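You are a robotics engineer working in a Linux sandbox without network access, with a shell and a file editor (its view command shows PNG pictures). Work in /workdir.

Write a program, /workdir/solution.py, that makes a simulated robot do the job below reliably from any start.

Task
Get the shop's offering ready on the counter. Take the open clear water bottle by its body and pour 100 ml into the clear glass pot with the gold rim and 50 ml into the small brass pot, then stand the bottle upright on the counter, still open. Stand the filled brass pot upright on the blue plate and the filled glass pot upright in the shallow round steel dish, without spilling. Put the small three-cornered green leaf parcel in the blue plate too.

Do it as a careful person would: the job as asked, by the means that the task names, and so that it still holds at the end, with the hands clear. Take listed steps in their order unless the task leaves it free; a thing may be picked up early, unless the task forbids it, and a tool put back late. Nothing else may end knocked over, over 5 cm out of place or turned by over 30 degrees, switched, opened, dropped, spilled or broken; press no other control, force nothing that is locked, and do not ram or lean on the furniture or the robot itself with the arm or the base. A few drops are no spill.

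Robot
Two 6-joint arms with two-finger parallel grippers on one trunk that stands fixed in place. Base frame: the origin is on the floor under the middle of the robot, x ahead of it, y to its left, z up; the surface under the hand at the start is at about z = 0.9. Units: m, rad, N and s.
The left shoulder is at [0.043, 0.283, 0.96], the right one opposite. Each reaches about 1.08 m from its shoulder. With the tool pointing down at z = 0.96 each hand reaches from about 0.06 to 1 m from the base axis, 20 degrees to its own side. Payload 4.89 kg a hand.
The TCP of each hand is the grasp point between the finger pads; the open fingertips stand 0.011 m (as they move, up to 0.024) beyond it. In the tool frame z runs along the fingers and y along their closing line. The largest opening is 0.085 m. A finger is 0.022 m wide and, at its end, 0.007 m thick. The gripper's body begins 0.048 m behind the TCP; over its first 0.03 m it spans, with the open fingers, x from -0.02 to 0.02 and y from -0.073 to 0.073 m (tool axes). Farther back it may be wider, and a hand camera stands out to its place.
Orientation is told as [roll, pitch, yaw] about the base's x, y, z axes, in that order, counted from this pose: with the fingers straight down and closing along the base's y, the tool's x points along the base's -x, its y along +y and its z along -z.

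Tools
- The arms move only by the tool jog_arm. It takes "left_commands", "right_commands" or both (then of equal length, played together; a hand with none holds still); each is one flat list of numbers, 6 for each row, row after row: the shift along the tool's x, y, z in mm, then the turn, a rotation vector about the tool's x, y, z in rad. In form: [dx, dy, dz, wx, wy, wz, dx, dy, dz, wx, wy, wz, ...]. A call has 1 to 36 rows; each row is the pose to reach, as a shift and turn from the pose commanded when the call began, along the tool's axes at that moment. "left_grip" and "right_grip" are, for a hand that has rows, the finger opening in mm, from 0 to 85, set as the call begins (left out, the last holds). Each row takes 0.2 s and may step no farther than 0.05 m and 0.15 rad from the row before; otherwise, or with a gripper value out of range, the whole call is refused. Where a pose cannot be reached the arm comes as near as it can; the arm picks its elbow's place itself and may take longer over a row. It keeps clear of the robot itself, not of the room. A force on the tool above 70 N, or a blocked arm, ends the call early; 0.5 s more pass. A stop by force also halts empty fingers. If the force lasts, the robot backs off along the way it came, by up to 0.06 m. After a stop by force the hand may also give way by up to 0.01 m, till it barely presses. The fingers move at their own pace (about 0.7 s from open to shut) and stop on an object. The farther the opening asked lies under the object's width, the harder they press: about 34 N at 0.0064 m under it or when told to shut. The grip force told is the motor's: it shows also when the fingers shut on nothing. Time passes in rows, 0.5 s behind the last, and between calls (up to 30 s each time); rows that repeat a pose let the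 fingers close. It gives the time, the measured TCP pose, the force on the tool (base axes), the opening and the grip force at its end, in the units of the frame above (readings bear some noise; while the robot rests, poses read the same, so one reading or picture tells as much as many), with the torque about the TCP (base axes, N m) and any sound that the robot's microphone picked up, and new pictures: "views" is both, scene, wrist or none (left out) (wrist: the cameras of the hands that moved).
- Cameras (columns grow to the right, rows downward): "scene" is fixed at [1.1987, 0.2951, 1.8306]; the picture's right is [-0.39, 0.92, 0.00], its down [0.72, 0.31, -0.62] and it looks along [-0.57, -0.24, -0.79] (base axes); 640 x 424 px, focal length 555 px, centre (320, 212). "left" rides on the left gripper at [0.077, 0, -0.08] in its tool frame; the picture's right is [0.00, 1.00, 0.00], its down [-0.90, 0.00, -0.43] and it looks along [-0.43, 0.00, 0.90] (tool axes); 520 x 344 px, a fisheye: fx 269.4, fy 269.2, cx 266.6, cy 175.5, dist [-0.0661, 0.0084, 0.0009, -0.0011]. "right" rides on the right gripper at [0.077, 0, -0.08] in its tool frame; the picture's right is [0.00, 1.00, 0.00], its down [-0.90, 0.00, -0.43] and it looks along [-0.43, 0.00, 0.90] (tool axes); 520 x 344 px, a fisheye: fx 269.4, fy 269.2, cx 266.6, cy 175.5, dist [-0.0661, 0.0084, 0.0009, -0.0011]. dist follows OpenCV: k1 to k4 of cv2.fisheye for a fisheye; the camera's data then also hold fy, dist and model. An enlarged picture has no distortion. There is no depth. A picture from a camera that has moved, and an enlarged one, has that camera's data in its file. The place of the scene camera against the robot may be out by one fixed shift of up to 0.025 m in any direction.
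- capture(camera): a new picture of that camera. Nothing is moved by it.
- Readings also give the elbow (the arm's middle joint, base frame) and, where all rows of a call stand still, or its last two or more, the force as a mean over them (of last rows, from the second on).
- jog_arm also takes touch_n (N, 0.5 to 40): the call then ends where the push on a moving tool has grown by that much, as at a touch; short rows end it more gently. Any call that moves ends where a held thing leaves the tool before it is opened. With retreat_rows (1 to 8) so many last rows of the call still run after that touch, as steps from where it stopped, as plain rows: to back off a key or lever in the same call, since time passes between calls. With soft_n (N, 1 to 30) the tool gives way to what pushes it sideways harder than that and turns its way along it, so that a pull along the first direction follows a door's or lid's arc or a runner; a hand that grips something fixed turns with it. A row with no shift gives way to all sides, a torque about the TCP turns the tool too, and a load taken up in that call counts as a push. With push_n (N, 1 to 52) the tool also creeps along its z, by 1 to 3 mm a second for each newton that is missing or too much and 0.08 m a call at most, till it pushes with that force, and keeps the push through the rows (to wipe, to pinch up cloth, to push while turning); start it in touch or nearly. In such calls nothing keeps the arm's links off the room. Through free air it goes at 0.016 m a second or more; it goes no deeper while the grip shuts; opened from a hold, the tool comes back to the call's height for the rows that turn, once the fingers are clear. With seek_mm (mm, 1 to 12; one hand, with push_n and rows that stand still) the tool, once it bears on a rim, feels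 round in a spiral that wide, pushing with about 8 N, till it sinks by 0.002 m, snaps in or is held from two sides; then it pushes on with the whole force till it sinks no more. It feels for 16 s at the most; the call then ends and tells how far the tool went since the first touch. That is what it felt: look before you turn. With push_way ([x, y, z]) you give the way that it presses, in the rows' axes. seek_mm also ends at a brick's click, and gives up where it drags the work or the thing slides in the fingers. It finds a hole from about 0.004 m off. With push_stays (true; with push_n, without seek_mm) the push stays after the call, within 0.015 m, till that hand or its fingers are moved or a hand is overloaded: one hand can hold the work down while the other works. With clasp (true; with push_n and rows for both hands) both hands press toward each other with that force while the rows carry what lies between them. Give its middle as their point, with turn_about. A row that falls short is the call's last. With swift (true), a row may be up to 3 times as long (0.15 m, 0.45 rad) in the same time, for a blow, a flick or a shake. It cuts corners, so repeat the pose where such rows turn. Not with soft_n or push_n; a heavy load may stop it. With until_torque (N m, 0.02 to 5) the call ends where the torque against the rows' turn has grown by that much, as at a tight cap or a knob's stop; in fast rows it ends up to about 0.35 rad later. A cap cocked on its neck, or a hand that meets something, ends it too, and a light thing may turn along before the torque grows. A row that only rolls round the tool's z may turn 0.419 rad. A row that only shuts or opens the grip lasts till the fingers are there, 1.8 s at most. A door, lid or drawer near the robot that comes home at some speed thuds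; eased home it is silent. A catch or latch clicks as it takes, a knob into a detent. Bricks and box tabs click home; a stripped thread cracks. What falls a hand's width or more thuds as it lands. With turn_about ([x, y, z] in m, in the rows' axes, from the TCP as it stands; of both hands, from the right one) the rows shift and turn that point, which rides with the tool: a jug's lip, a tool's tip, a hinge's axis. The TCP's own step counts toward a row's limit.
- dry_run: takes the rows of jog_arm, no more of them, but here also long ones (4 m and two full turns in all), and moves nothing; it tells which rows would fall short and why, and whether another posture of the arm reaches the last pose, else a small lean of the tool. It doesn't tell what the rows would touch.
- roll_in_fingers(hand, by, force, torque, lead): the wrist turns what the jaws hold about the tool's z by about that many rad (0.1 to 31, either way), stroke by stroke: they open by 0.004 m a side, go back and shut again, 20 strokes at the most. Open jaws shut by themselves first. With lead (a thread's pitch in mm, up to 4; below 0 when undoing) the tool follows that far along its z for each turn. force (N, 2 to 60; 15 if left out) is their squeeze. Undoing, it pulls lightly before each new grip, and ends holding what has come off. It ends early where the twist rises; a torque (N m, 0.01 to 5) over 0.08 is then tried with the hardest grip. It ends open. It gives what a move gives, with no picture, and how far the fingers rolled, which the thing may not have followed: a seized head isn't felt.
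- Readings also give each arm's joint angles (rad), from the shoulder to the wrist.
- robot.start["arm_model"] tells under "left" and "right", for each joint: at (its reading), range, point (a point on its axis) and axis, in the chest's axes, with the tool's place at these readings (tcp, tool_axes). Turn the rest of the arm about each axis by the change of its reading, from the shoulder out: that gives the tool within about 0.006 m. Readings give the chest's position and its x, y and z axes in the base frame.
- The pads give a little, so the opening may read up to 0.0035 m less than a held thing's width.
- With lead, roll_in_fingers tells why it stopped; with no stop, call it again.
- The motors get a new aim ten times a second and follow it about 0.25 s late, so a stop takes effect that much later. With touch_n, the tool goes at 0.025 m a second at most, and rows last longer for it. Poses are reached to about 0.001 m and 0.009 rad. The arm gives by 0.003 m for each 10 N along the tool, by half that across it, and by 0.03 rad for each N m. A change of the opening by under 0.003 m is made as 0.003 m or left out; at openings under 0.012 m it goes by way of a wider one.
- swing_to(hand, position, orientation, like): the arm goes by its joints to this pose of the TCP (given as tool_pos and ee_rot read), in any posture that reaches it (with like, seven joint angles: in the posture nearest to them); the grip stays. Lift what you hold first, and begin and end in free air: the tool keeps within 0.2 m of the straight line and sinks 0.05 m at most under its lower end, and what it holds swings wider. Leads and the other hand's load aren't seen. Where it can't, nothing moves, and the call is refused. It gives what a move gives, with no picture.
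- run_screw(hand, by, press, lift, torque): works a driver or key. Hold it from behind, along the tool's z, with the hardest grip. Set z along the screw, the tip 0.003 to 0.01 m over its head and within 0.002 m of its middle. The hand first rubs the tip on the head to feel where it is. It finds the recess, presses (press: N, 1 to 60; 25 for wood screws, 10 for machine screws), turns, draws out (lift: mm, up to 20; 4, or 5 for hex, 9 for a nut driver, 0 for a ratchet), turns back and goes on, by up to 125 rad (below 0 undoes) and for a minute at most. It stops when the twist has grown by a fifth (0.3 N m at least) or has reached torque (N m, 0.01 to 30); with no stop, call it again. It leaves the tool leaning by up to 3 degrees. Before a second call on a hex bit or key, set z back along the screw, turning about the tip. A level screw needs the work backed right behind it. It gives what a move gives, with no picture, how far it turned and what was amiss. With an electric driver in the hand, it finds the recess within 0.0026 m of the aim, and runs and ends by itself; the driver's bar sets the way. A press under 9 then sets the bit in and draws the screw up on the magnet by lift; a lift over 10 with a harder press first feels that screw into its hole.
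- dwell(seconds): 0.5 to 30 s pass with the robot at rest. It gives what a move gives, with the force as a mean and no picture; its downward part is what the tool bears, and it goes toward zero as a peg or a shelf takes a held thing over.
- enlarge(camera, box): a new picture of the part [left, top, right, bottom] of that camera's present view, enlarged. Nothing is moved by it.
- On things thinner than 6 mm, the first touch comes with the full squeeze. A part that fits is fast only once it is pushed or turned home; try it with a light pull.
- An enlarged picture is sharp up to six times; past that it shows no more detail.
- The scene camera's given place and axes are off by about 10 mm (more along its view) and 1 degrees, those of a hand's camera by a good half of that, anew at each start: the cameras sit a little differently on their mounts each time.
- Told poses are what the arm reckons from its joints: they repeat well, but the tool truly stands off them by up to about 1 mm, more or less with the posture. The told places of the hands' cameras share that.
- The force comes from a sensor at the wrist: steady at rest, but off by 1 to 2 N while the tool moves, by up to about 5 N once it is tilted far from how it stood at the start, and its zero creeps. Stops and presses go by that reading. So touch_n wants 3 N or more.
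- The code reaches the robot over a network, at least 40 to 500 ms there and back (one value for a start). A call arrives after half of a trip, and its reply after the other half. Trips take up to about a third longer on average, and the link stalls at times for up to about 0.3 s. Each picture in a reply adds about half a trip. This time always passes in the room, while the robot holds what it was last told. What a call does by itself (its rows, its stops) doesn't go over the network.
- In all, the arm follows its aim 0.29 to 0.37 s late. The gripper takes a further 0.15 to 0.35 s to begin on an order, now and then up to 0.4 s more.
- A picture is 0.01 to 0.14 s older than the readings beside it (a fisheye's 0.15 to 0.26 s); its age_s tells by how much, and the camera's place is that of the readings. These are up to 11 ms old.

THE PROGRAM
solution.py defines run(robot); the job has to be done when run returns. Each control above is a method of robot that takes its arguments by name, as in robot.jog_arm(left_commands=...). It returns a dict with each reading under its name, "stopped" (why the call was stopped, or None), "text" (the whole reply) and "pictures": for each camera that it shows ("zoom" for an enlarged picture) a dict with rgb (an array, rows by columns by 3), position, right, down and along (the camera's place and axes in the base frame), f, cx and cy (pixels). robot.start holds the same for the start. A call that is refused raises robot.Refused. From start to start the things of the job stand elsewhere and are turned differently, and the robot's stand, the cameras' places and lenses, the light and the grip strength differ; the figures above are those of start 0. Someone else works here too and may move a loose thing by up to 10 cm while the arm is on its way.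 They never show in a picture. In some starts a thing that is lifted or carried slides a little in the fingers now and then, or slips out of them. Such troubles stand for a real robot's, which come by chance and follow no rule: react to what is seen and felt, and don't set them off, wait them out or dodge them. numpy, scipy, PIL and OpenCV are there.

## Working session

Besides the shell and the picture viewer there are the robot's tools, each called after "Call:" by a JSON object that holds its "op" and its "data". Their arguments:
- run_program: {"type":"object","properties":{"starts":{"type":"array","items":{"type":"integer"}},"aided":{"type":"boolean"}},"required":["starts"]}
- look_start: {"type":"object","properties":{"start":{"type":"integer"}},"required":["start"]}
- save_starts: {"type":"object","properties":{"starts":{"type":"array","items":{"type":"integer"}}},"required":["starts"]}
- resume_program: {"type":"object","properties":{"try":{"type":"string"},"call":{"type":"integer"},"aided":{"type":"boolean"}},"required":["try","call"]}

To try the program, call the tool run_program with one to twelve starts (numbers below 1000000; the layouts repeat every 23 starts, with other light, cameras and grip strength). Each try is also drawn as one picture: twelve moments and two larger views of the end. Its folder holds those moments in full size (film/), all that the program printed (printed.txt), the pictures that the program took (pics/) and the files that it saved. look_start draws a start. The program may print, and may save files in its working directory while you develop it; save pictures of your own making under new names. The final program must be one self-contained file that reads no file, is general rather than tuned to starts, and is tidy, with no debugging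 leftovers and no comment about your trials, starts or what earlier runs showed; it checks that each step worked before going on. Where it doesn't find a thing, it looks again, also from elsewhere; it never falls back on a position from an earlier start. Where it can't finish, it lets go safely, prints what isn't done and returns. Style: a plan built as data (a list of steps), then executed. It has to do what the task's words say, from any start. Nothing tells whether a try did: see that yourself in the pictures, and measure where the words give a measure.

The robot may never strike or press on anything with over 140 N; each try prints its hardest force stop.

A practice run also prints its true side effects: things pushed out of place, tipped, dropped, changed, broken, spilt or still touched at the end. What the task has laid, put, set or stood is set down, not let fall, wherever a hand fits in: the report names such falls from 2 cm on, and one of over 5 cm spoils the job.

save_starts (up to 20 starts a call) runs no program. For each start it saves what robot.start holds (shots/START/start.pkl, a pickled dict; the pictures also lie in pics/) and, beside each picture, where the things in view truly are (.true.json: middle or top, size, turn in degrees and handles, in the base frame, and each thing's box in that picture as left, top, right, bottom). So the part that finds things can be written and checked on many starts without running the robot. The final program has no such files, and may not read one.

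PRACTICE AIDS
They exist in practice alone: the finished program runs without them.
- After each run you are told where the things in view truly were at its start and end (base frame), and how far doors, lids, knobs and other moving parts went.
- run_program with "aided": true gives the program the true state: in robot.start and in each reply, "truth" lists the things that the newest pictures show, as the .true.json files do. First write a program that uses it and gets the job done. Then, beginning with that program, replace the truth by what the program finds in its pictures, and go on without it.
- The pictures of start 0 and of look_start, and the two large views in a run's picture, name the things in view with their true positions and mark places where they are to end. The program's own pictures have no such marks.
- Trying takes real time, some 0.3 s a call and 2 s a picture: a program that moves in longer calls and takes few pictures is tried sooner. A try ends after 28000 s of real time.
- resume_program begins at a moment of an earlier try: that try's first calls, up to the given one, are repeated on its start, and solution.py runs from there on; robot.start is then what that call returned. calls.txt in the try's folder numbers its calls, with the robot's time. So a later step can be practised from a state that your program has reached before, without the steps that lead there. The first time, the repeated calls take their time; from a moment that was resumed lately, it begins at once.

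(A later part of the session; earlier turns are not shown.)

```bash
cd /workdir && ls && wc -l src/* x_debug.py && cat src/a_head.py src/b_things.py
```

```text
build.sh
dev.py
dev.sh
ed.py
exp1.py
exp2.py
exp3.py
exp4.py
exp5.py
exp6.py
exp7.py
lib.py
mont.py
pics
rl.py
runs
shots
sol.py
solution.py
src
start0
t1.py
t10.py
t11.py
t12.py
t13.py
t14.py
t15.py
t16.py
t17.py
t18.py
t19.py
t2.py
t3.py
t4.py
t5.py
t6.py
t7.py
t8.py
t9.py
view
views.pkl
x_common.py
x_debug.py
  108 src/a_head.py
   53 src/b_things.py
  249 src/c_vision.py
  216 src/d_arms.py
  155 src/e_water.py
  252 src/f_eyes.py
  230 src/g_planner.py
  445 src/h_job.py
   74 x_debug.py
 1782 total
"""Get the shop's offering ready: pour two measures of water and arrange the pots and the parcel.

The things are found by fitting their outlines in enlarged pictures, which also calibrates the
cameras. Arm poses are chosen with a sphere model of the robot. A pour is metered by the loss of
weight while the tilted bottle stands still, and checked against the water level in the bottle.
"""
from collections import namedtuple
from copy import copy
from dataclasses import dataclass, field
from itertools import product

import cv2
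import numpy as np
from scipy.ndimage import gaussian_filter1d, map_coordinates, maximum_filter
from scipy.optimize import brentq, least_squares
from scipy.spatial.transform import Rotation

# ---------------------------------------------------------------------------------------------
# Geometry
# ---------------------------------------------------------------------------------------------

X, Y, UP = np.eye(3)
TOOL_DOWN = np.diag([-1.0, 1.0, -1.0])
COUNTER_Z = 0.9


def turn(vector):
    """Rotation matrix of a rotation vector."""
    return cv2.Rodrigues(np.asarray(vector, float))[0]


def turn_vector(matrix):
    return Rotation.from_matrix(matrix).as_rotvec()


def heading(angle):
    """Level unit vector(s) at an azimuth."""
    return np.stack([np.cos(angle), np.sin(angle), np.zeros_like(angle)], -1)


def azimuth(vector):
    return float(np.arctan2(vector[1], vector[0]))


def wrapped(angle):
    return (angle + np.pi) % (2 * np.pi) - np.pi


def length(vectors):
    return np.linalg.norm(vectors, axis=-1)


def unit(vectors):
    return vectors / np.maximum(length(vectors), 1e-12)[..., None]


def ramp(values, zero, one):
    """0 at `zero`, 1 at `one`, clipped outside."""
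    return np.clip((values - zero) / (one - zero), 0.0, 1.0)


def eased(count):
    """Shares of a way, in `count` steps that start and end gently."""
    shares = np.arange(1, count + 1) / count
    return shares ** 2 * (3 - 2 * shares)


def circle(radius, height, count=48):
    return radius * heading(np.arange(count) * 2 * np.pi / count) + height * UP


class Pose(namedtuple("Pose", "p R")):
    """A position and an orientation; `a @ b` chains poses."""

    def __matmul__(self, other):
        return Pose(self.p + self.R @ other.p, self.R @ other.R)

    def inverse(self):
        return Pose(-self.R.T @ self.p, self.R.T)

    def apply(self, points):
        return np.asarray(points) @ self.R.T + self.p

    def shifted(self, shift):
        return Pose(self.p + shift, self.R)

    def at_height(self, z):
        return self.shifted((z - self.p[2]) * UP)

    def gap(self, other):
        """Distance and angle to another pose."""
        cosine = (np.trace(self.R.T @ other.R) - 1) / 2
        return length(other.p - self.p), np.arccos(np.clip(cosine, -1, 1))

    def toward(self, other, shares):
        spin = turn_vector(self.R.T @ other.R)
        return [Pose(self.p + s * (other.p - self.p), self.R @ turn(s * spin)) for s in shares]


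def standing(position, yaw=0.0):
    return Pose(np.array(position, float), turn(yaw * UP))


def tool_axes(bearing, dip=np.pi / 2):
    """The tool points along `bearing`, `dip` below level, with its camera underneath."""
    return turn(bearing * UP) @ turn((dip - np.pi / 2) * Y) @ TOOL_DOWN


# ---------------------------------------------------------------------------------------------
# The things
# ---------------------------------------------------------------------------------------------


def lathe(*profile):
    return np.concatenate([circle(radius, height) for radius, height in profile])


@dataclass
class Kind:
    """Size and looks of a thing. Its frame has the origin under its middle, z up."""
    radius: float               # of the upright cylinder that holds it
    height: float
    mark: tuple                 # radius and height of the level circle by which it is known
    tint: tuple = None          # hue, hue tolerance (degrees) and least saturation
    band: float = 0.0           # half the thickness, if the mark is a thin ring
    hull: np.ndarray = None     # points that span the outline of a solid thing
    range_error: float = 0.02   # relative error of the distance told by its apparent size
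    least_quality: float = 0.6  # share of the outline that has to be seen
    round: bool = True

    @property
    def middle(self):
        return self.mark[1] * UP


KINDS = {
    "bottle": Kind(0.034, 0.283, (0.0141, 0.267), (232, 16, 0.35), band=0.0017, range_error=0.01),
    "glass pot": Kind(0.043, 0.069, (0.03087, 0.0665), (42, 12, 0.4), band=0.003,
                      range_error=0.005),
    "brass pot": Kind(0.029, 0.060, (0.0289, 0.0588), (36, 16, 0.45), range_error=0.01, hull=lathe(
        (0.0166, 0.0), (0.0253, 0.0116), (0.0283, 0.0226), (0.0289, 0.0588))),
    "plate": Kind(0.110, 0.027, (0.1101, 0.0255), (206, 16, 0.3), hull=lathe((0.1101, 0.0255)),
                  range_error=0.003, least_quality=0.45),
    "dish": Kind(0.063, 0.023, (0.0602, 0.0215), band=0.003, least_quality=0.5),
    "parcel": Kind(0.055, 0.020, (0.02, 0.012), (106, 33, 0.2), range_error=1.0, round=False,
                   hull=np.array([[-0.0556, 0.0191, 0.0], [0.0367, 0.0191, 0.0], [0.0, -0.0219, 0.0],
                                  [-0.0562, 0.0219, 0.0175], [0.0365, 0.0219, 0.0143],
                                  [-0.0002, -0.0101, 0.0195]])),
    "cap": Kind(0.016, 0.016, (0.016, 0.016), (232, 16, 0.45),
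                hull=lathe((0.016, 0.0), (0.016, 0.016))),
}

# How a thing is gripped: height of the TCP above its foot, opening before, width when held.
Grip = namedtuple("Grip", "height opening width")
GRIPS = {
    "bottle": Grip(0.110, 0.085, 0.065),
    "glass pot": Grip(0.071, 0.085, 0.063),
    "brass pot": Grip(0.043, 0.078, 0.0575),
    "parcel": Grip(0.025, 0.060, 0.038),
}
FLOOR_Z = COUNTER_Z + 0.004     # inside the plate and the dish
```

```bash
cd /workdir && cat src/d_arms.py src/e_water.py
```

```text
# ---------------------------------------------------------------------------------------------
# Arms
# ---------------------------------------------------------------------------------------------

SIDES = {"left": 1, "right": -1}
RIGHT_BASE = np.array([0.06, -0.42, 0.96])      # the left arm is the right one's mirror image
UPPER_ARM, FOREARM, WRIST_SIDE, WRIST_LINK, TOOL_LENGTH = 0.425, 0.392, 0.134, 0.1, 0.242
JOINT_LOW = np.array([-2.0, -1.2, 0.35, -1.0, 0.4, -2.9])
JOINT_HIGH = np.array([2.0, 1.8, 2.7, 4.6, 2.7, 2.9])
MAST = np.array([-0.04, 0.0])
OPEN = 0.085
ROW_SECONDS, SETTLE_SECONDS, WEIGH_SECONDS, ARM_LAG = 0.2, 0.5, 0.5, 0.33
PAD_SPHERES, ARM_SPHERES = 4, 25                # the first so many spheres of an arm's model
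BOTTLE_SPHERES = np.array([                     # heights and radii
    (0.028, 0.037), (0.06, 0.035), (0.095, 0.035), (0.13, 0.035), (0.165, 0.035),
    (0.195, 0.034), (0.225, 0.027), (0.25, 0.018), (0.272, 0.016)])


class Trouble(Exception):
    """Something did not go as planned; the step that met it is tried again."""


def arm_model(side, poses, opening=OPEN):
    """Joint angles (n, 6) and covering spheres (n, m, 4) for n tool poses; NaN if out of reach."""
    mirror = np.array([1.0, -SIDES[side], 1.0])
    p = np.array([pose.p for pose in poses]) * mirror
    R = np.array([pose.R for pose in poses]) * mirror[:, None] * mirror
    tool_x, tool_z = R[:, :, 0], R[:, :, 2]

    def dot(a, b):
        return np.sum(a * b, -1)

    wrist = p - TOOL_LENGTH * tool_z - RIGHT_BASE
    with np.errstate(invalid="ignore", divide="ignore"):
        pan = np.arctan2(wrist[:, 1], wrist[:, 0]) - np.arcsin(WRIST_SIDE / length(wrist[:, :2]))
        out = heading(pan)
        aside = np.cross(UP, out)
        pitch = np.arctan2(-dot(tool_z, out), -tool_z[:, 2])
        link = np.cos(pitch)[:, None] * out - np.sin(pitch)[:, None] * UP
        forearm_end = wrist - WRIST_LINK * link - WRIST_SIDE * aside
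        bend = np.arccos((dot(forearm_end, forearm_end) - UPPER_ARM ** 2 - FOREARM ** 2)
                         / (2 * UPPER_ARM * FOREARM))
    lift = (np.arctan2(dot(forearm_end, out), forearm_end[:, 2])
            - np.arctan2(FOREARM * np.sin(bend), UPPER_ARM + FOREARM * np.cos(bend)))
    joints = np.stack([pan, lift, bend, lift + bend - pitch,
                       np.arccos(np.clip(dot(tool_z, aside), -1, 1)),
                       np.arctan2(dot(tool_x, np.cross(link, tool_z)), -dot(tool_x, link))], -1)
    elbow = UPPER_ARM * (np.sin(lift)[:, None] * out + np.cos(lift)[:, None] * UP)
    links = [(wrist - share * WRIST_LINK * link, 0.052) for share in (0, 0.5, 1)]
    links += [(forearm_end + 0.06 * aside, 0.05)]
    links += [(forearm_end + share * (elbow - forearm_end), 0.055) for share in np.arange(6) / 5]
    links += [(share * elbow + WRIST_SIDE * aside, 0.062) for share in (0.4, 0.7, 1)]
    gripper = gripper_spheres(opening)
    centres = np.concatenate([p[:, None] + gripper[:, :3] @ R.transpose(0, 2, 1),
                              np.stack([centre for centre, _ in links], 1) + RIGHT_BASE], 1)
    radii = np.r_[gripper[:, 3], [radius for _, radius in links]]
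    return joints, with_radii(centres * mirror, radii)


def gripper_spheres(opening):
    """Spheres over the gripper and its camera, in the tool frame, from the finger pads back."""
    half = opening / 2
    fingers = [(0, side * y, z, radius) for y, z, radius in (
        (half + 0.003, 0.008, 0.011), (half + 0.005, -0.012, 0.012),
        (half + 0.012, -0.04, 0.02), (0.045, -0.07, 0.025)) for side in (1, -1)]
    return np.array(fingers + [(0.077, 0, -0.09, 0.028), (0, 0, -0.095, 0.04),
                               (0, 0, -0.14, 0.042), (0, 0, -0.19, 0.045)])


def with_radii(centres, radii):
    return np.concatenate([centres, np.broadcast_to(radii, centres.shape[:-1])[..., None]], -1)


def thing_spheres(name, pose):
    kind = KINDS[name]
    if name == "bottle":
        centres, radii = BOTTLE_SPHERES[:, :1] * UP, BOTTLE_SPHERES[:, 1]
    elif name == "parcel":
        corners = kind.hull[:3]
        centres, radii = 0.01 * UP + 0.85 * np.r_[corners, -corners / 2, [[0, 0, 0]]], 0.01
    else:
        centres, radii = [kind.height / 2 * UP], 1.05 * kind.radius
    return with_radii(pose.apply(centres), radii)


def outside(*gaps):
    """Distance to a box or cylinder from the signed gaps to its faces."""
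    gaps = np.stack(np.broadcast_arrays(*gaps))
    return np.linalg.norm(np.maximum(gaps, 0), axis=0) + np.minimum(gaps.max(0), 0)


def sphere_gaps(spheres, others):
    """Least gap from each of n sets of spheres to the other spheres."""
    others = others.reshape(-1, 4)
    gaps = length(spheres[:, :, None, :3] - others[:, :3]) - spheres[:, :, None, 3] - others[:, 3]
    return gaps.min((1, 2))


class Link:
    """The robot's controls, with the newest readings."""

    def __init__(self, robot):
        self.robot, self.readings = robot, robot.start

    def call(self, control, **arguments):
        try:
            reply = getattr(self.robot, control)(**arguments)
        except self.robot.Refused as refusal:
            raise Trouble(f"{control} was refused: {refusal}") from refusal
        self.readings = {**self.readings, **reply}
        return reply

    @property
    def time(self):
        return float(self.readings["time"])


class Hand:
    """One arm with its gripper, and what it holds."""

    def __init__(self, link, side):
        self.link, self.side = link, side
        self.held = None            # name of the thing held
        self.hold = None            # its pose in the tool frame
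        self.origin = None          # where it was taken from

    def reading(self, name):
        return np.array(self.link.readings[f"{self.side}_{name}"], float)

    @property
    def pose(self):
        axes = Rotation.from_euler("xyz", self.reading("ee_rot")).as_matrix() @ TOOL_DOWN
        return Pose(self.reading("tool_pos"), axes)

    @property
    def load(self):
        """The pose of the thing held."""
        return self.pose @ self.hold

    @property
    def tilt(self):
        """How far the thing held leans."""
        return float(np.arccos(np.clip(self.load.R[2, 2], -1, 1)))

    @property
    def opening(self):
        return float(self.reading("grip_width"))

    def rows(self, poses):
        back = self.pose.inverse()
        steps = [back @ pose for pose in poses]
        flat = np.ravel([np.r_[1000 * step.p, turn_vector(step.R)] for step in steps])
        return {f"{self.side}_commands": flat.tolist()}

    def play(self, poses, **options):
        """Go through rows of poses; returns why the call was stopped, or None."""
        return self.link.call("jog_arm", **self.rows(poses), **options)["stopped"]

    def can_follow(self, poses):
        return "every row is in reach" in self.link.call("dry_run", **self.rows(poses))["text"]

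    def follow(self, poses):
        """Go through rows of poses and check that the last one was reached."""
        stopped = self.play(poses)
        if stopped:
            raise Trouble(stopped)
        distance, angle = self.pose.gap(poses[-1])
        if distance > 0.008 or angle > 0.05:
            raise Trouble(f"the {self.side} hand fell short of its pose")

    def move(self, goal):
        """Go straight to a pose, easing in and out, and more slowly with a load."""
        distance, angle = self.pose.gap(goal)
        way = max(distance, angle / 3)
        if way < 0.0005:
            return
        speed, acceleration = (0.16, 0.5) if self.held else (0.22, 1.0)
        seconds = max(1.5 * way / speed, np.sqrt(6 * way / acceleration))
        count = int(np.ceil(seconds / ROW_SECONDS))
        if count > 35:
            self.move(self.pose.toward(goal, [0.5])[0])
            self.move(goal)
        else:
            self.follow(self.pose.toward(goal, eased(count)) + [goal])

    def lower(self, depth):
        """Go down gently, by `depth` at the most; tells whether something was met."""
        count = int(np.clip(np.ceil(depth / 0.002), 2, 36))
        start = self.pose
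        poses = start.toward(start.shifted(-depth * UP), np.arange(1, count + 1) / count)
        return self.play(poses, touch_n=3.5) is not None

    def grip(self, opening):
        self.link.call("jog_arm", **{f"{self.side}_commands": [0.0] * 24,
                                     f"{self.side}_grip": 1000 * min(opening, OPEN)})

    def weigh(self):
        """The upward force on the resting tool, as a mean over a short while."""
        self.link.call("dwell", seconds=WEIGH_SECONDS)
        return self.reading("mean force")[2]

    def grips(self, name):
        return abs(self.opening - GRIPS[name].width) < (0.012 if name == "parcel" else 0.006)

    def model(self, poses, opening=None, load=None):
        """Joints and spheres of the arm at tool poses, with a load: (name, pose in the tool)."""
        joints, spheres = arm_model(self.side, poses, opening or self.opening)
        name, hold = load or (self.held, self.hold)
        if name:
            carried = [thing_spheres(name, pose @ hold) for pose in poses]
            spheres = np.concatenate([spheres, carried], 1)
        return joints, spheres

    def spheres(self, poses=None, loaded=True):
        spheres = self.model(poses or [self.pose])[1][:, :None if loaded else ARM_SPHERES]
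        return spheres[np.isfinite(spheres).all(-1)]

# ---------------------------------------------------------------------------------------------
# Water
# ---------------------------------------------------------------------------------------------

MOUTH_Z = KINDS["bottle"].height
SLICES = np.arange(0.0025, MOUTH_Z, 0.001)
BORE = np.interp(SLICES, [0.0, 0.2, 0.215, 0.262], [0.032, 0.032, 0.029, 0.0118])
LIP = np.array([0.0128, 0.0, MOUTH_Z])
SILL = 0.0008                           # water begins to run when it stands so far above the lip
WEIR_HEAD, WEIR_FLOW = 0.005, 11.2      # ml/s at this head; the flow goes with the head's square
RUN_ON = 0.3                            # seconds for which the stream outlasts its head
ML_WEIGHT = 0.00981
WEIGH_ERROR, LEVEL_ERROR = 1.2, 2.0     # ml
LEAST_EXCESS, CALM_EXCESS = 24.0, 72.0  # ml above the sill, for a thin and for a full stream
BLIND_SECONDS = 3.5                     # from a tilt to the earliest stop that rests on weighing
LEAST_TURN = 0.007                      # rad; the joints do not follow less
BACK_STEP = 0.11                        # rad in a row, when the bottle is taken back


def upright_volume(level):
    """Millilitres in the upright bottle at a water level."""
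    return float(np.interp(level, SLICES + 0.0005, np.cumsum(np.pi * BORE ** 2) * 1e3))


def tilted_volume(tilt, head):
    """Millilitres in the tilted bottle when the water stands `head` above the sill."""
    tilt = np.asarray(tilt)[..., None]
    shore = BORE[-1] + ((SLICES - MOUTH_Z) * np.cos(tilt) - SILL - head) / np.sin(tilt)
    shore = np.clip(shore / BORE, -1, 1)
    return 1e3 * np.sum(BORE ** 2 * (np.arccos(shore) - shore * np.sqrt(1 - shore ** 2)), -1)


def brim_tilt(volume):
    """The tilt at which the water begins to run."""
    return brentq(lambda tilt: tilted_volume(tilt, 0.0) - volume, 0.5, 2.2)


def water_level(picture, bottle):
    """Height of the water above the bottle's foot, and the share of its shoreline that was seen."""
    smooth = cv2.GaussianBlur(picture.rgb, (0, 0), 1.0)
    slopes = [cv2.Sobel(smooth, -1, dx, 1 - dx) / 8 for dx in (1, 0)]
    levels = np.arange(0.04, 0.225, 0.0002)
    shores = (np.interp(levels, SLICES, BORE)[:, None, None] * circle(1, 0, 72)
              + bottle.apply(levels[:, None, None] * UP))
    aside = unit(np.cross(UP, bottle.p - picture.pose.p))
    scores = []
    for shift in np.arange(-7, 8) * 0.0005:
        points = shores + shift * aside
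        pixels = picture.project(points)
        along = unit(np.roll(pixels, -1, 1) - np.roll(pixels, 1, 1))[..., None]
        right, down = (sample(slope, pixels) for slope in slopes)
        across = length(right * along[:, :, 1] - down * along[:, :, 0])
        beside = length(right * along[:, :, 0] + down * along[:, :, 1])
        plain = across ** 2 / (across ** 2 + 9 * beside ** 2 + 1.5 ** 2)
        scores.append(np.mean(plain * picture.shows(points), 1))
    scores = gaussian_filter1d(np.max(scores, 0), 1.0)
    return levels[scores.argmax()], scores.max()


class Meter:
    """Follows a pour with a cloud of guesses, which are sifted by the bottle's weight and level.

    The force sensor's zero creeps, and jumps whenever the arm moves, so only readings at one tilt
    can be compared; what runs out in between follows from the flow law.
    """

    def __init__(self, volume, count=4000):
        self.random = np.random.default_rng(1)
        self.tilt, self.time = 0.0, 0.0
        self.volume = volume + 9.0 * self.random.standard_t(4, count)
        self.rate = WEIR_FLOW * (1 + 0.06 * self.random.standard_normal(count))
        self.poured = np.zeros(count)
        self.zero, self.weighed = None, None

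    def noise(self, size):
        return size * self.random.standard_normal(len(self.poured))

    def sift(self, misses):
        """Keep the guesses by how well they explain a reading; misses are in standard errors."""
        weights = (1 + misses ** 2 / 6) ** -3.5
        kept = self.random.choice(len(weights), len(weights), p=weights / weights.sum())
        self.volume, self.rate, self.poured = self.volume[kept], self.rate[kept], self.poured[kept]
        return kept

    def begin(self, time, tilt):
        """The bottle has come to a tilt at which nothing runs yet."""
        self.time, self.tilt, self.zero = time, tilt, None
        self.volume = self.volume + self.noise(3.0)

    def wait(self, time, tilt):
        """Let the water run until `time`, while the bottle turns evenly to `tilt`."""
        count = max(1, int(np.ceil((time - self.time) / 0.05)))
        step = max(time - self.time, 0.0) / count
        tilts = self.tilt + (tilt - self.tilt) * (np.arange(count) + 0.5) / count
        for brim, full in zip(tilted_volume(tilts, 0.0), tilted_volume(tilts, WEIR_HEAD)):
            out = step * self.rate * np.clip((self.volume - brim) / (full - brim), 0, 3) ** 2
            self.volume, self.poured = self.volume - out, self.poured + out
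        self.tilt, self.time = tilt, max(time, self.time)

    def turn(self, start, tilt):
        """The bottle is turned in two rows that begin at `start`."""
        self.wait(start + ARM_LAG, self.tilt)
        self.wait(start + ARM_LAG + 2 * ROW_SECONDS, tilt)
        self.zero = None

    def stop(self, start):
        """The bottle is taken back in rows that begin at `start`."""
        self.wait(start + ARM_LAG + RUN_ON, self.tilt)
        self.wait(self.time + ROW_SECONDS, self.tilt - BACK_STEP)

    def weigh(self, time, tilt, force):
        self.wait(time, tilt)
        reading = force / ML_WEIGHT
        if self.zero is None:
            self.zero = reading - self.poured + self.noise(WEIGH_ERROR)
        else:
            zero = self.zero + self.noise(1.1 * np.sqrt(time - self.weighed))
            self.zero = zero[self.sift((reading - zero - self.poured) / WEIGH_ERROR)]
        slid = self.random.random(len(self.poured)) < 0.02
        self.volume = self.volume + self.noise(np.where(slid, 20.0, 0.7))
        self.weighed = time

    def gauge(self, poured):
        """Take in what the fall of the water level tells."""
        self.poured = self.poured + self.noise(1.0)
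        self.sift((poured - self.poured) / LEVEL_ERROR)
        gap = poured - np.mean(self.poured)
        self.poured = self.poured + gap - np.clip(gap, -LEVEL_ERROR, LEVEL_ERROR)

    def forecast(self, start, seconds, tilt=None):
        """What some guesses end with if the bottle, first turned to `tilt`, is held so long."""
        future = copy(self)
        future.volume, future.rate, future.poured = (
            values[:300] for values in (self.volume, self.rate, self.poured))
        if tilt:
            future.turn(start, tilt)
        future.stop(start + seconds)
        return future.poured

    def next_tilt(self, start, wanted):
        """The greatest tilt that gives a calm stream and leaves time to weigh before stopping."""
        volume = np.mean(self.volume)
        low, high = (brim_tilt(volume - excess) for excess in (LEAST_EXCESS, CALM_EXCESS))
        for tilt in np.arange(high, low, -0.002):
            if np.quantile(self.forecast(start, BLIND_SECONDS, tilt), 0.9) < wanted:
                return tilt
        return low

    def seconds_left(self, start, wanted, most=5.0):
        """For how long the bottle is yet to be held as it is. Too much cannot be taken back."""
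        for seconds in np.arange(0.0, most, ROW_SECONDS):
            if np.quantile(self.forecast(start, seconds + ROW_SECONDS / 2), 0.7) > wanted:
                return seconds
        return most
```

```bash
cd /workdir && cat src/h_job.py
```

```text
# ---------------------------------------------------------------------------------------------
# The job
# ---------------------------------------------------------------------------------------------

MEASURES = {"glass pot": 100.0, "brass pot": 50.0}
VESSELS = {"brass pot": "plate", "glass pot": "dish", "parcel": "plate"}
SHORTFALL = 3.5         # ml; a pour that is shorter than this is topped up
STILL = 0.005           # a thing that is seen this close to its place has not been moved

# The left hand's poses for finding the things: x, y, z, bearing and dip; the right hand mirrors them.
SURVEY = [(0.53, 0.24, 1.34, 0.0, np.pi / 2), (0.60, 0.42, 1.29, -1.5, 1.4),
          (0.45, 0.50, 1.30, 0.0, np.pi / 2), (0.62, 0.16, 1.32, 0.8, np.pi / 2)]


class Job:
    """The steps of the job. Each can be run again after a trouble, and checks its own result."""

    def __init__(self, robot):
        self.link = Link(robot)
        self.hands = {side: Hand(self.link, side) for side in SIDES}
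        self.eyes = Eyes(self.link, self.hands)
        self.planner = Planner(self.hands, self.eyes)
        self.places = self.eyes.places
        self.volume = None
        self.poured = dict.fromkeys(MEASURES, 0.0)

    # Moving and looking

    def holder(self, name):
        return next((hand for hand in self.hands.values() if hand.held == name), None)

    def go(self, hand, goal):
        """Take a hand to a pose; if the other one is in the way, it makes room."""
        if hand.pose.gap(goal)[0] < 0.01 and hand.pose.gap(goal)[1] < 0.05:
            return hand.move(goal)
        corners = self.planner.route(hand, goal)
        other = self.planner.other(hand)
        if corners is None and not other.held:
            for corner in self.planner.route(other, rest_pose(other.side)) or []:
                other.move(corner)
            corners = self.planner.route(hand, goal)
        if corners is None:
            raise Trouble(f"there is no free way for the {hand.side} hand")
        for corner in corners:
            hand.move(corner)

    def rest(self, hand):
        self.go(hand, rest_pose(hand.side))

    def watch(self, hand, sights, avoid):
        """Put a free hand where its camera has these sights, clear of the spheres to avoid."""
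        for pose in self.planner.lookout(hand, sights, avoid):
            corners = self.planner.route(hand, pose)
            if corners:
                for corner in corners:
                    hand.move(corner)
                return
        self.rest(hand)

    def find(self, name):
        """See where a thing is now: at its place, round about, from elsewhere, or anywhere."""
        eyes = self.eyes
        if eyes.look(name) or not eyes.search([name]):
            return
        free = [hand for hand in self.hands.values() if not hand.held]
        for hand in sorted(free, key=lambda hand: -hand.pose.p[2]):
            others = self.planner.other(hand).spheres()
            blockers = eyes.blockers(name == "bottle", but=hand)
            self.watch(hand, [(mark_points(name, self.places[name]), blockers)], others)
            if eyes.look(name) or not eyes.search([name]) or not eyes.search([name], WORK_AREA):
                return
        raise Trouble(f"the {name} is not to be found")

    def stayed(self, name, hand):
        """Look at a thing; tells whether it and the hand are still as they were planned for."""
        place, tool = self.places[name], hand.pose
        self.find(name)
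        distance, angle = place.gap(self.places[name])
        return distance < STILL and angle < 0.15 and tool.gap(hand.pose)[0] < STILL

    def glance(self, start, goal):
        """Look again at the things along a way, as far as they are in view."""
        for name, place in list(self.places.items()):
            near = segment_gap(place.p, start * [1, 1, 0] + place.p[2] * UP,
                               goal * [1, 1, 0] + place.p[2] * UP) < 0.2 + KINDS[name].radius
            if (near and self.eyes.cameras_for(mark_points(name, place), name == "bottle")
                    and not self.eyes.confirm(name)):
                self.eyes.search([name])

    # Taking and letting go

    def choose(self, options, what):
        cost, choice = min(options, key=lambda option: option[0])
        if cost >= NO_WAY:
            raise Trouble(f"no way was found to {what}")
        return choice

    def seize(self, hand, name, hold):
        """Shut the fingers on a thing and lift it a little."""
        hand.grip(0.0)
        if not hand.grips(name):
            raise Trouble(f"the fingers did not get the {name}")
        hand.held, hand.hold, hand.origin = name, hold, self.places[name]
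        self.eyes.forget(name)
        self.go_up(hand, hand.origin.p[2])
        if not hand.grips(name):
            raise Trouble(f"the {name} slipped")

    def go_up(self, hand, over):
        hand.move(self.carrying(hand, hand.load.at_height(over)))

    def carrying(self, hand, place):
        """The tool's pose with its load just above a place."""
        droop = 0.008 if hand.held == "parcel" else 0.0
        return place.shifted((CARRY + droop) * UP) @ hand.hold.inverse()

    def set_down(self, hand, place):
        """Lower the load by touch onto a place below it, let go and draw back."""
        name = hand.held
        hand.move(self.carrying(hand, place))
        if not hand.lower(CARRY + 0.02) or not hand.grips(name):
            raise Trouble(f"the {name} did not come to stand")
        landed = hand.load.at_height(place.p[2])
        hand.grip(GRIPS[name].opening)
        hand.held = None
        self.eyes.forget(name, landed)
        self.draw_back(hand)

    def draw_back(self, hand):
        """Take the open fingers away from what stands between them."""
        tool = hand.pose
        ahead = tool.R @ UP
        shift = 0.07 * UP if ahead[2] < -0.8 else -BOTTLE_APPROACH * unit(ahead * [1, 1, 0])
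        hand.move(tool.shifted(shift))

    def recover(self):
        """After a trouble: note what has been lost, and free the empty hands."""
        for hand in self.hands.values():
            if hand.held and not hand.grips(hand.held):
                fallen = hand.load
                self.eyes.forget(hand.held, standing(fallen.at_height(COUNTER_Z).p))
                hand.held = None
            if not hand.held and hand.pose.p[2] < COUNTER_Z + 0.14:
                hand.grip(OPEN)
                self.draw_back(hand)

    def give_up(self):
        """Set down what is held where it was taken from, and take the hands away."""
        for hand in self.hands.values():
            if hand.held == "bottle":
                self.stand_bottle()
            elif hand.held:
                self.go(hand, self.carrying(hand, hand.origin))
                self.set_down(hand, hand.origin)
        for hand in self.hands.values():
            self.rest(hand)

    # The bottle

    def take_bottle(self):
        """Take the bottle with the hand that is best placed for the pours still to do."""
        planner = self.planner
        self.find("bottle")
        self.volume = self.eyes.volume(self.places["bottle"])
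        if self.volume is None:
            hand = self.hands["left" if self.places["bottle"].p[1] > 0 else "right"]
            self.watch(hand, [(shore_points(self.places["bottle"], 0.15), self.eyes.blockers(True, hand))],
                       planner.other(hand).spheres())
            raise Trouble("the water level is not to be seen")
        due = {pot: MEASURES[pot] - self.poured[pot] for pot in MEASURES}
        due = [(pot, amount) for pot, amount in due.items() if amount > SHORTFALL]
        options = []
        for hand in self.hands.values():
            costs = [planner.stance(hand, BOTTLE_HOLD, pot, self.volume, amount)[0] for pot, amount in due]
            options.append((planner.bottle_grasp(hand)[0] + costs[0] + min(sum(costs[1:]), 8), hand))
        hand = self.choose(options, "pour")
        self.rest(planner.other(hand))
        hand.grip(OPEN)
        for _ in range(4):
            bearing = self.choose([planner.bottle_grasp(hand)], "take the bottle")
            grasp = standing(self.places["bottle"].p, bearing) @ BOTTLE_HOLD.inverse()
            self.go(hand, grasp.shifted(-BOTTLE_APPROACH * heading(bearing)))
            if self.stayed("bottle", hand):
                hand.move(standing(self.places["bottle"].p, bearing) @ BOTTLE_HOLD.inverse())
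                self.seize(hand, "bottle", BOTTLE_HOLD)
                return hand
        raise Trouble("the bottle does not stay in its place")

    def gauge(self, hand, bottle):
        """Hold the bottle at an upright pose; gives the millilitres in it, or None."""
        hand.move(bottle @ hand.hold.inverse())
        self.eyes.check_hold(hand)
        hand.move(bottle @ hand.hold.inverse())
        return self.eyes.volume(hand.load, np.interp(
            self.volume, [upright_volume(0.05), upright_volume(0.2)], [0.05, 0.2]))

    def rim(self, pot):
        return self.places[pot].p + KINDS[pot].height * UP

    def face(self, hand, pot, amount):
        """Bring the upright bottle before a pot, with the other hand's camera on both."""
        other = self.planner.other(hand)
        for _ in range(4):
            self.find(pot)
            self.glance(hand.pose.p, self.places[pot].p)
            cost, stance = self.planner.stance(hand, hand.hold, pot, self.volume, amount)
            if cost >= NO_WAY:
                self.stand_bottle()
                raise Trouble(f"the {hand.side} hand cannot pour into the {pot}")
            brim = brim_tilt(self.volume)
            bottles = [stance.bottle(self.rim(pot), tilt) for tilt in np.linspace(0, brim + 0.1, 9)]
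            tools = [bottle @ hand.hold.inverse() for bottle in bottles]
            upright, tilted = (hand.spheres([tools[i]], loaded=False) for i in (0, -1))
            sights = [(mark_points("bottle", bottles[0]), upright),
                      (shore_points(bottles[0], 0.15), upright),
                      (mark_points("bottle", bottles[-1]), tilted),
                      (mark_points(pot, self.places[pot]), hand.spheres([tools[-1]]))]
            self.watch(other, sights, hand.spheres(sampled([hand.pose, tools[0]])[::4] + tools))
            if self.stayed(pot, hand):
                self.go(hand, tools[0])
                if not hand.can_follow(tools):
                    raise Trouble(f"the {hand.side} arm cannot tilt the bottle there")
                if self.stayed(pot, hand):
                    return stance
        raise Trouble(f"the {pot} does not stay in its place")

    def tilt(self, hand, stance, rim, goal):
        """Turn the bottle along a stance, from its present tilt to another."""
        start = hand.tilt
        tilts = start + (goal - start) * np.r_[eased(int(abs(goal - start) / 0.065) + 2), 1.0]
        hand.follow([stance.bottle(rim, tilt) @ hand.hold.inverse() for tilt in tilts])

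    def aim(self, hand, stance, pot, rim, tilt):
        """With the lip above the pot, see the two again and set it right."""
        for _ in range(4):
            self.eyes.check_hold(hand)
            if not self.eyes.confirm(pot):
                raise Trouble(f"the {pot} is no longer under the bottle")
            goal = stance.bottle(rim, tilt)
            miss = length(goal.apply(LIP) - hand.load.apply(LIP))
            hand.move(goal @ hand.hold.inverse())
            if miss < 0.004:
                return
        raise Trouble("the bottle keeps sliding in the fingers")

    def meter_out(self, hand, stance, rim, meter, wanted):
        """Tilt, hold still and weigh until the wanted amount is about to be reached; tilt back."""
        def play(still, tilts):
            poses = [stance.bottle(rim, tilt) @ hand.hold.inverse() for tilt in tilts]
            stopped = hand.play([hand.pose] * still + poses)
            if stopped:
                raise Trouble(stopped)
            return self.link.time - SETTLE_SECONDS - len(tilts) * ROW_SECONDS

        hand.weigh()
        meter.begin(self.link.time, hand.tilt)
        delays, turned, left = [], -np.inf, np.inf
        for _ in range(60):
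            if delays and left >= 5.0 and self.link.time - turned > 3.5:
                tilt = meter.next_tilt(self.link.time + np.median(delays), wanted)
                if tilt > meter.tilt + LEAST_TURN:
                    meter.turn(play(0, [(meter.tilt + tilt) / 2, tilt]), hand.tilt)
                    turned = self.link.time
            if self.link.time > turned:
                before, force = self.link.time, hand.weigh()
                delays.append(self.link.time - before - WEIGH_SECONDS)
                meter.weigh(self.link.time - WEIGH_SECONDS / 2, hand.tilt, force)
            else:
                turned -= 0.01
            left = meter.seconds_left(self.link.time + np.median(delays), wanted)
            if left < WEIGH_SECONDS + np.median(delays) + 0.3:
                break
        back = meter.tilt - BACK_STEP * np.array([1, 2, 2.5, 2.5, 2.5])
        meter.stop(play(round(min(left, 2.0) / ROW_SECONDS), back))

    def pour(self, pot):
        """Pour a pot's measure; the water level in the bottle tells whether it is complete."""
        hand = self.holder("bottle")
        if hand and hand.hold.gap(BOTTLE_HOLD)[1] > 0.2:
            self.stand_bottle()
        hand = self.holder("bottle") or self.take_bottle()
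        earlier = self.poured[pot]
        wanted = MEASURES[pot] - earlier
        stance = self.face(hand, pot, wanted)
        rim = self.rim(pot)
        upright = stance.bottle(rim, 0.0)
        before = self.gauge(hand, upright)
        full = before or self.volume
        meter = Meter(full)
        for _ in range(4):
            ready = brim_tilt(np.mean(meter.volume)) - 0.06
            try:
                self.tilt(hand, stance, rim, ready)
                self.aim(hand, stance, pot, rim, ready)
                self.meter_out(hand, stance, rim, meter, wanted)
            finally:
                self.poured[pot] = earlier + np.mean(meter.poured)
                self.volume = full - np.mean(meter.poured)
                if hand.grips("bottle"):
                    self.tilt(hand, stance, rim, 0.0)
            after = self.gauge(hand, upright)
            if before and after:
                meter.gauge(before - after)
            self.poured[pot] = earlier + np.mean(meter.poured)
            self.volume = full - np.mean(meter.poured)
            if self.poured[pot] > MEASURES[pot] - SHORTFALL:
                return
        raise Trouble(f"the {pot} holds only {self.poured[pot]:.0f} ml")

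    def stand_bottle(self):
        hand = self.holder("bottle")
        if hand:
            self.glance(hand.pose.p, hand.origin.p)
            ways = [(self.places[name].p, self.places[vessel].p) for name, vessel in VESSELS.items()]
            spot = self.choose([self.planner.bottle_spot(hand, ways)], "stand the bottle")
            self.rest(self.planner.other(hand))
            self.go(hand, self.carrying(hand, spot))
            self.eyes.check_hold(hand)
            self.set_down(hand, spot)
        self.find("bottle")

    # The pots and the parcel

    def take(self, name):
        """Take a thing from above, with the hand that is best placed to bring it to its vessel."""
        planner = self.planner
        self.find(VESSELS[name])
        for _ in range(4):
            options = []
            for hand in self.hands.values():
                cost, hold = planner.top_grasp(hand, name)
                options.append((cost + planner.seat(hand, name, hold, VESSELS[name])[0], (hand, hold)))
            hand, hold = self.choose(options, f"take the {name}")
            self.rest(planner.other(hand))
            self.go(hand, (self.places[name] @ hold.inverse()).shifted(HOVER * UP))
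            hand.grip(GRIPS[name].opening)
            if self.stayed(name, hand):
                grasp = self.places[name] @ hold.inverse()
                hand.move(grasp.shifted(HOVER * UP))
                if hand.lower(HOVER) and hand.pose.p[2] > grasp.p[2] + 0.004:
                    raise Trouble(f"the fingers met something above the {name}")
                self.seize(hand, name, hold)
                return hand
        raise Trouble(f"the {name} does not stay in its place")

    def bring(self, hand, name):
        """Carry a thing low to its vessel and over the rim; gives the seat that it hangs over."""
        vessel = VESSELS[name]
        reach = KINDS[vessel].radius + KINDS[name].radius + 0.02
        for _ in range(4):
            centre, load = self.places[vessel].p, hand.load
            self.glance(load.p, centre)
            seat = self.choose([self.planner.seat(hand, name, hand.hold, vessel)], f"set the {name} down")
            away = (load.p - centre) * [1, 1, 0]
            gate = self.carrying(hand, Pose(centre + reach * unit(away), seat.R))
            if length(away) > reach + 0.03 and self.planner.room(hand, [gate])[0][0] > 0.008:
                self.go(hand, gate)
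            if length(self.places[vessel].p - centre) < STILL and self.stayed(vessel, hand):
                self.go(hand, self.carrying(hand, seat.at_height(COUNTER_Z + KINDS[vessel].height)))
                if not self.eyes.confirm(vessel):
                    self.eyes.search([vessel])
                if length(self.places[vessel].p - centre) < STILL:
                    return seat
        raise Trouble(f"the {vessel} does not stay in its place")

    def is_put(self, name):
        vessel = VESSELS[name]
        self.find(name)
        return self.planner.lies_in(name, vessel, 0.02 if vessel == "dish" else 0.07)

    def put(self, name):
        if self.holder(name) or not self.is_put(name):
            hand = self.holder(name) or self.take(name)
            self.set_down(hand, self.bring(hand, name))
            if not self.is_put(name):
                raise Trouble(f"the {name} is not in the {VESSELS[name]}")

    # First and last

    def survey(self):
        """Find all the things from above; seeing them from several sides calibrates the cameras."""
        for hand in self.hands.values():
            hand.move(hand.pose.at_height(SURVEY[0][2]))
        for index, (x, y, z, bearing, dip) in enumerate(SURVEY):
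            for side, sign in SIDES.items():
                self.go(self.hands[side], Pose(np.array([x, sign * y, z]), tool_axes(sign * bearing, dip)))
            unseen = [name for name in KINDS if name not in self.places or not self.eyes.look(name, most=3)]
            if unseen:
                self.eyes.search(unseen, WORK_AREA)
            missing = [name for name in KINDS if name not in self.places and name != "cap"]
            if index and not missing:
                self.eyes.tolerance = 0.004
                return self.planner.mark_counter()
        raise Trouble("not found: " + ", ".join(missing))

    def finish(self):
        """Take the hands away and see that everything is still as it should be."""
        for name in VESSELS:
            for hand in self.hands.values():
                if not hand.held:
                    self.rest(hand)
            self.put(name)
        self.find("bottle")
        for hand in self.hands.values():
            self.rest(hand)


Step = namedtuple("Step", "title action arguments", defaults=[()])
PLAN = [
    Step("find the things", Job.survey),
    Step("pour 100 ml into the glass pot", Job.pour, ["glass pot"]),
    Step("pour 50 ml into the brass pot", Job.pour, ["brass pot"]),
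    Step("stand the bottle on the counter", Job.stand_bottle),
    Step("stand the brass pot on the plate", Job.put, ["brass pot"]),
    Step("stand the glass pot in the dish", Job.put, ["glass pot"]),
    Step("put the parcel in the plate", Job.put, ["parcel"]),
    Step("clear the hands and check the offering", Job.finish),
]
ATTEMPTS = 5


def carry_out(job, step):
    """Run a step, again with other choices after each trouble; tells whether it worked."""
    for attempt in range(ATTEMPTS):
        job.planner.whim = 0.6 * attempt
        try:
            if attempt:
                job.recover()
            step.action(job, *step.arguments)
            return True
        except Trouble as trouble:
            print(f"{step.title}: {trouble}")
    return False


def run(robot):
    job = Job(robot)
    for index, step in enumerate(PLAN):
        if not carry_out(job, step):
            carry_out(job, Step("let go", lambda job: (job.recover(), job.give_up())))
            print("Not done: " + "; ".join(later.title for later in PLAN[index:]))
            return
    print("Done: " + ", ".join(f"{job.poured[pot]:.0f} ml in the {pot}" for pot in MEASURES))
```

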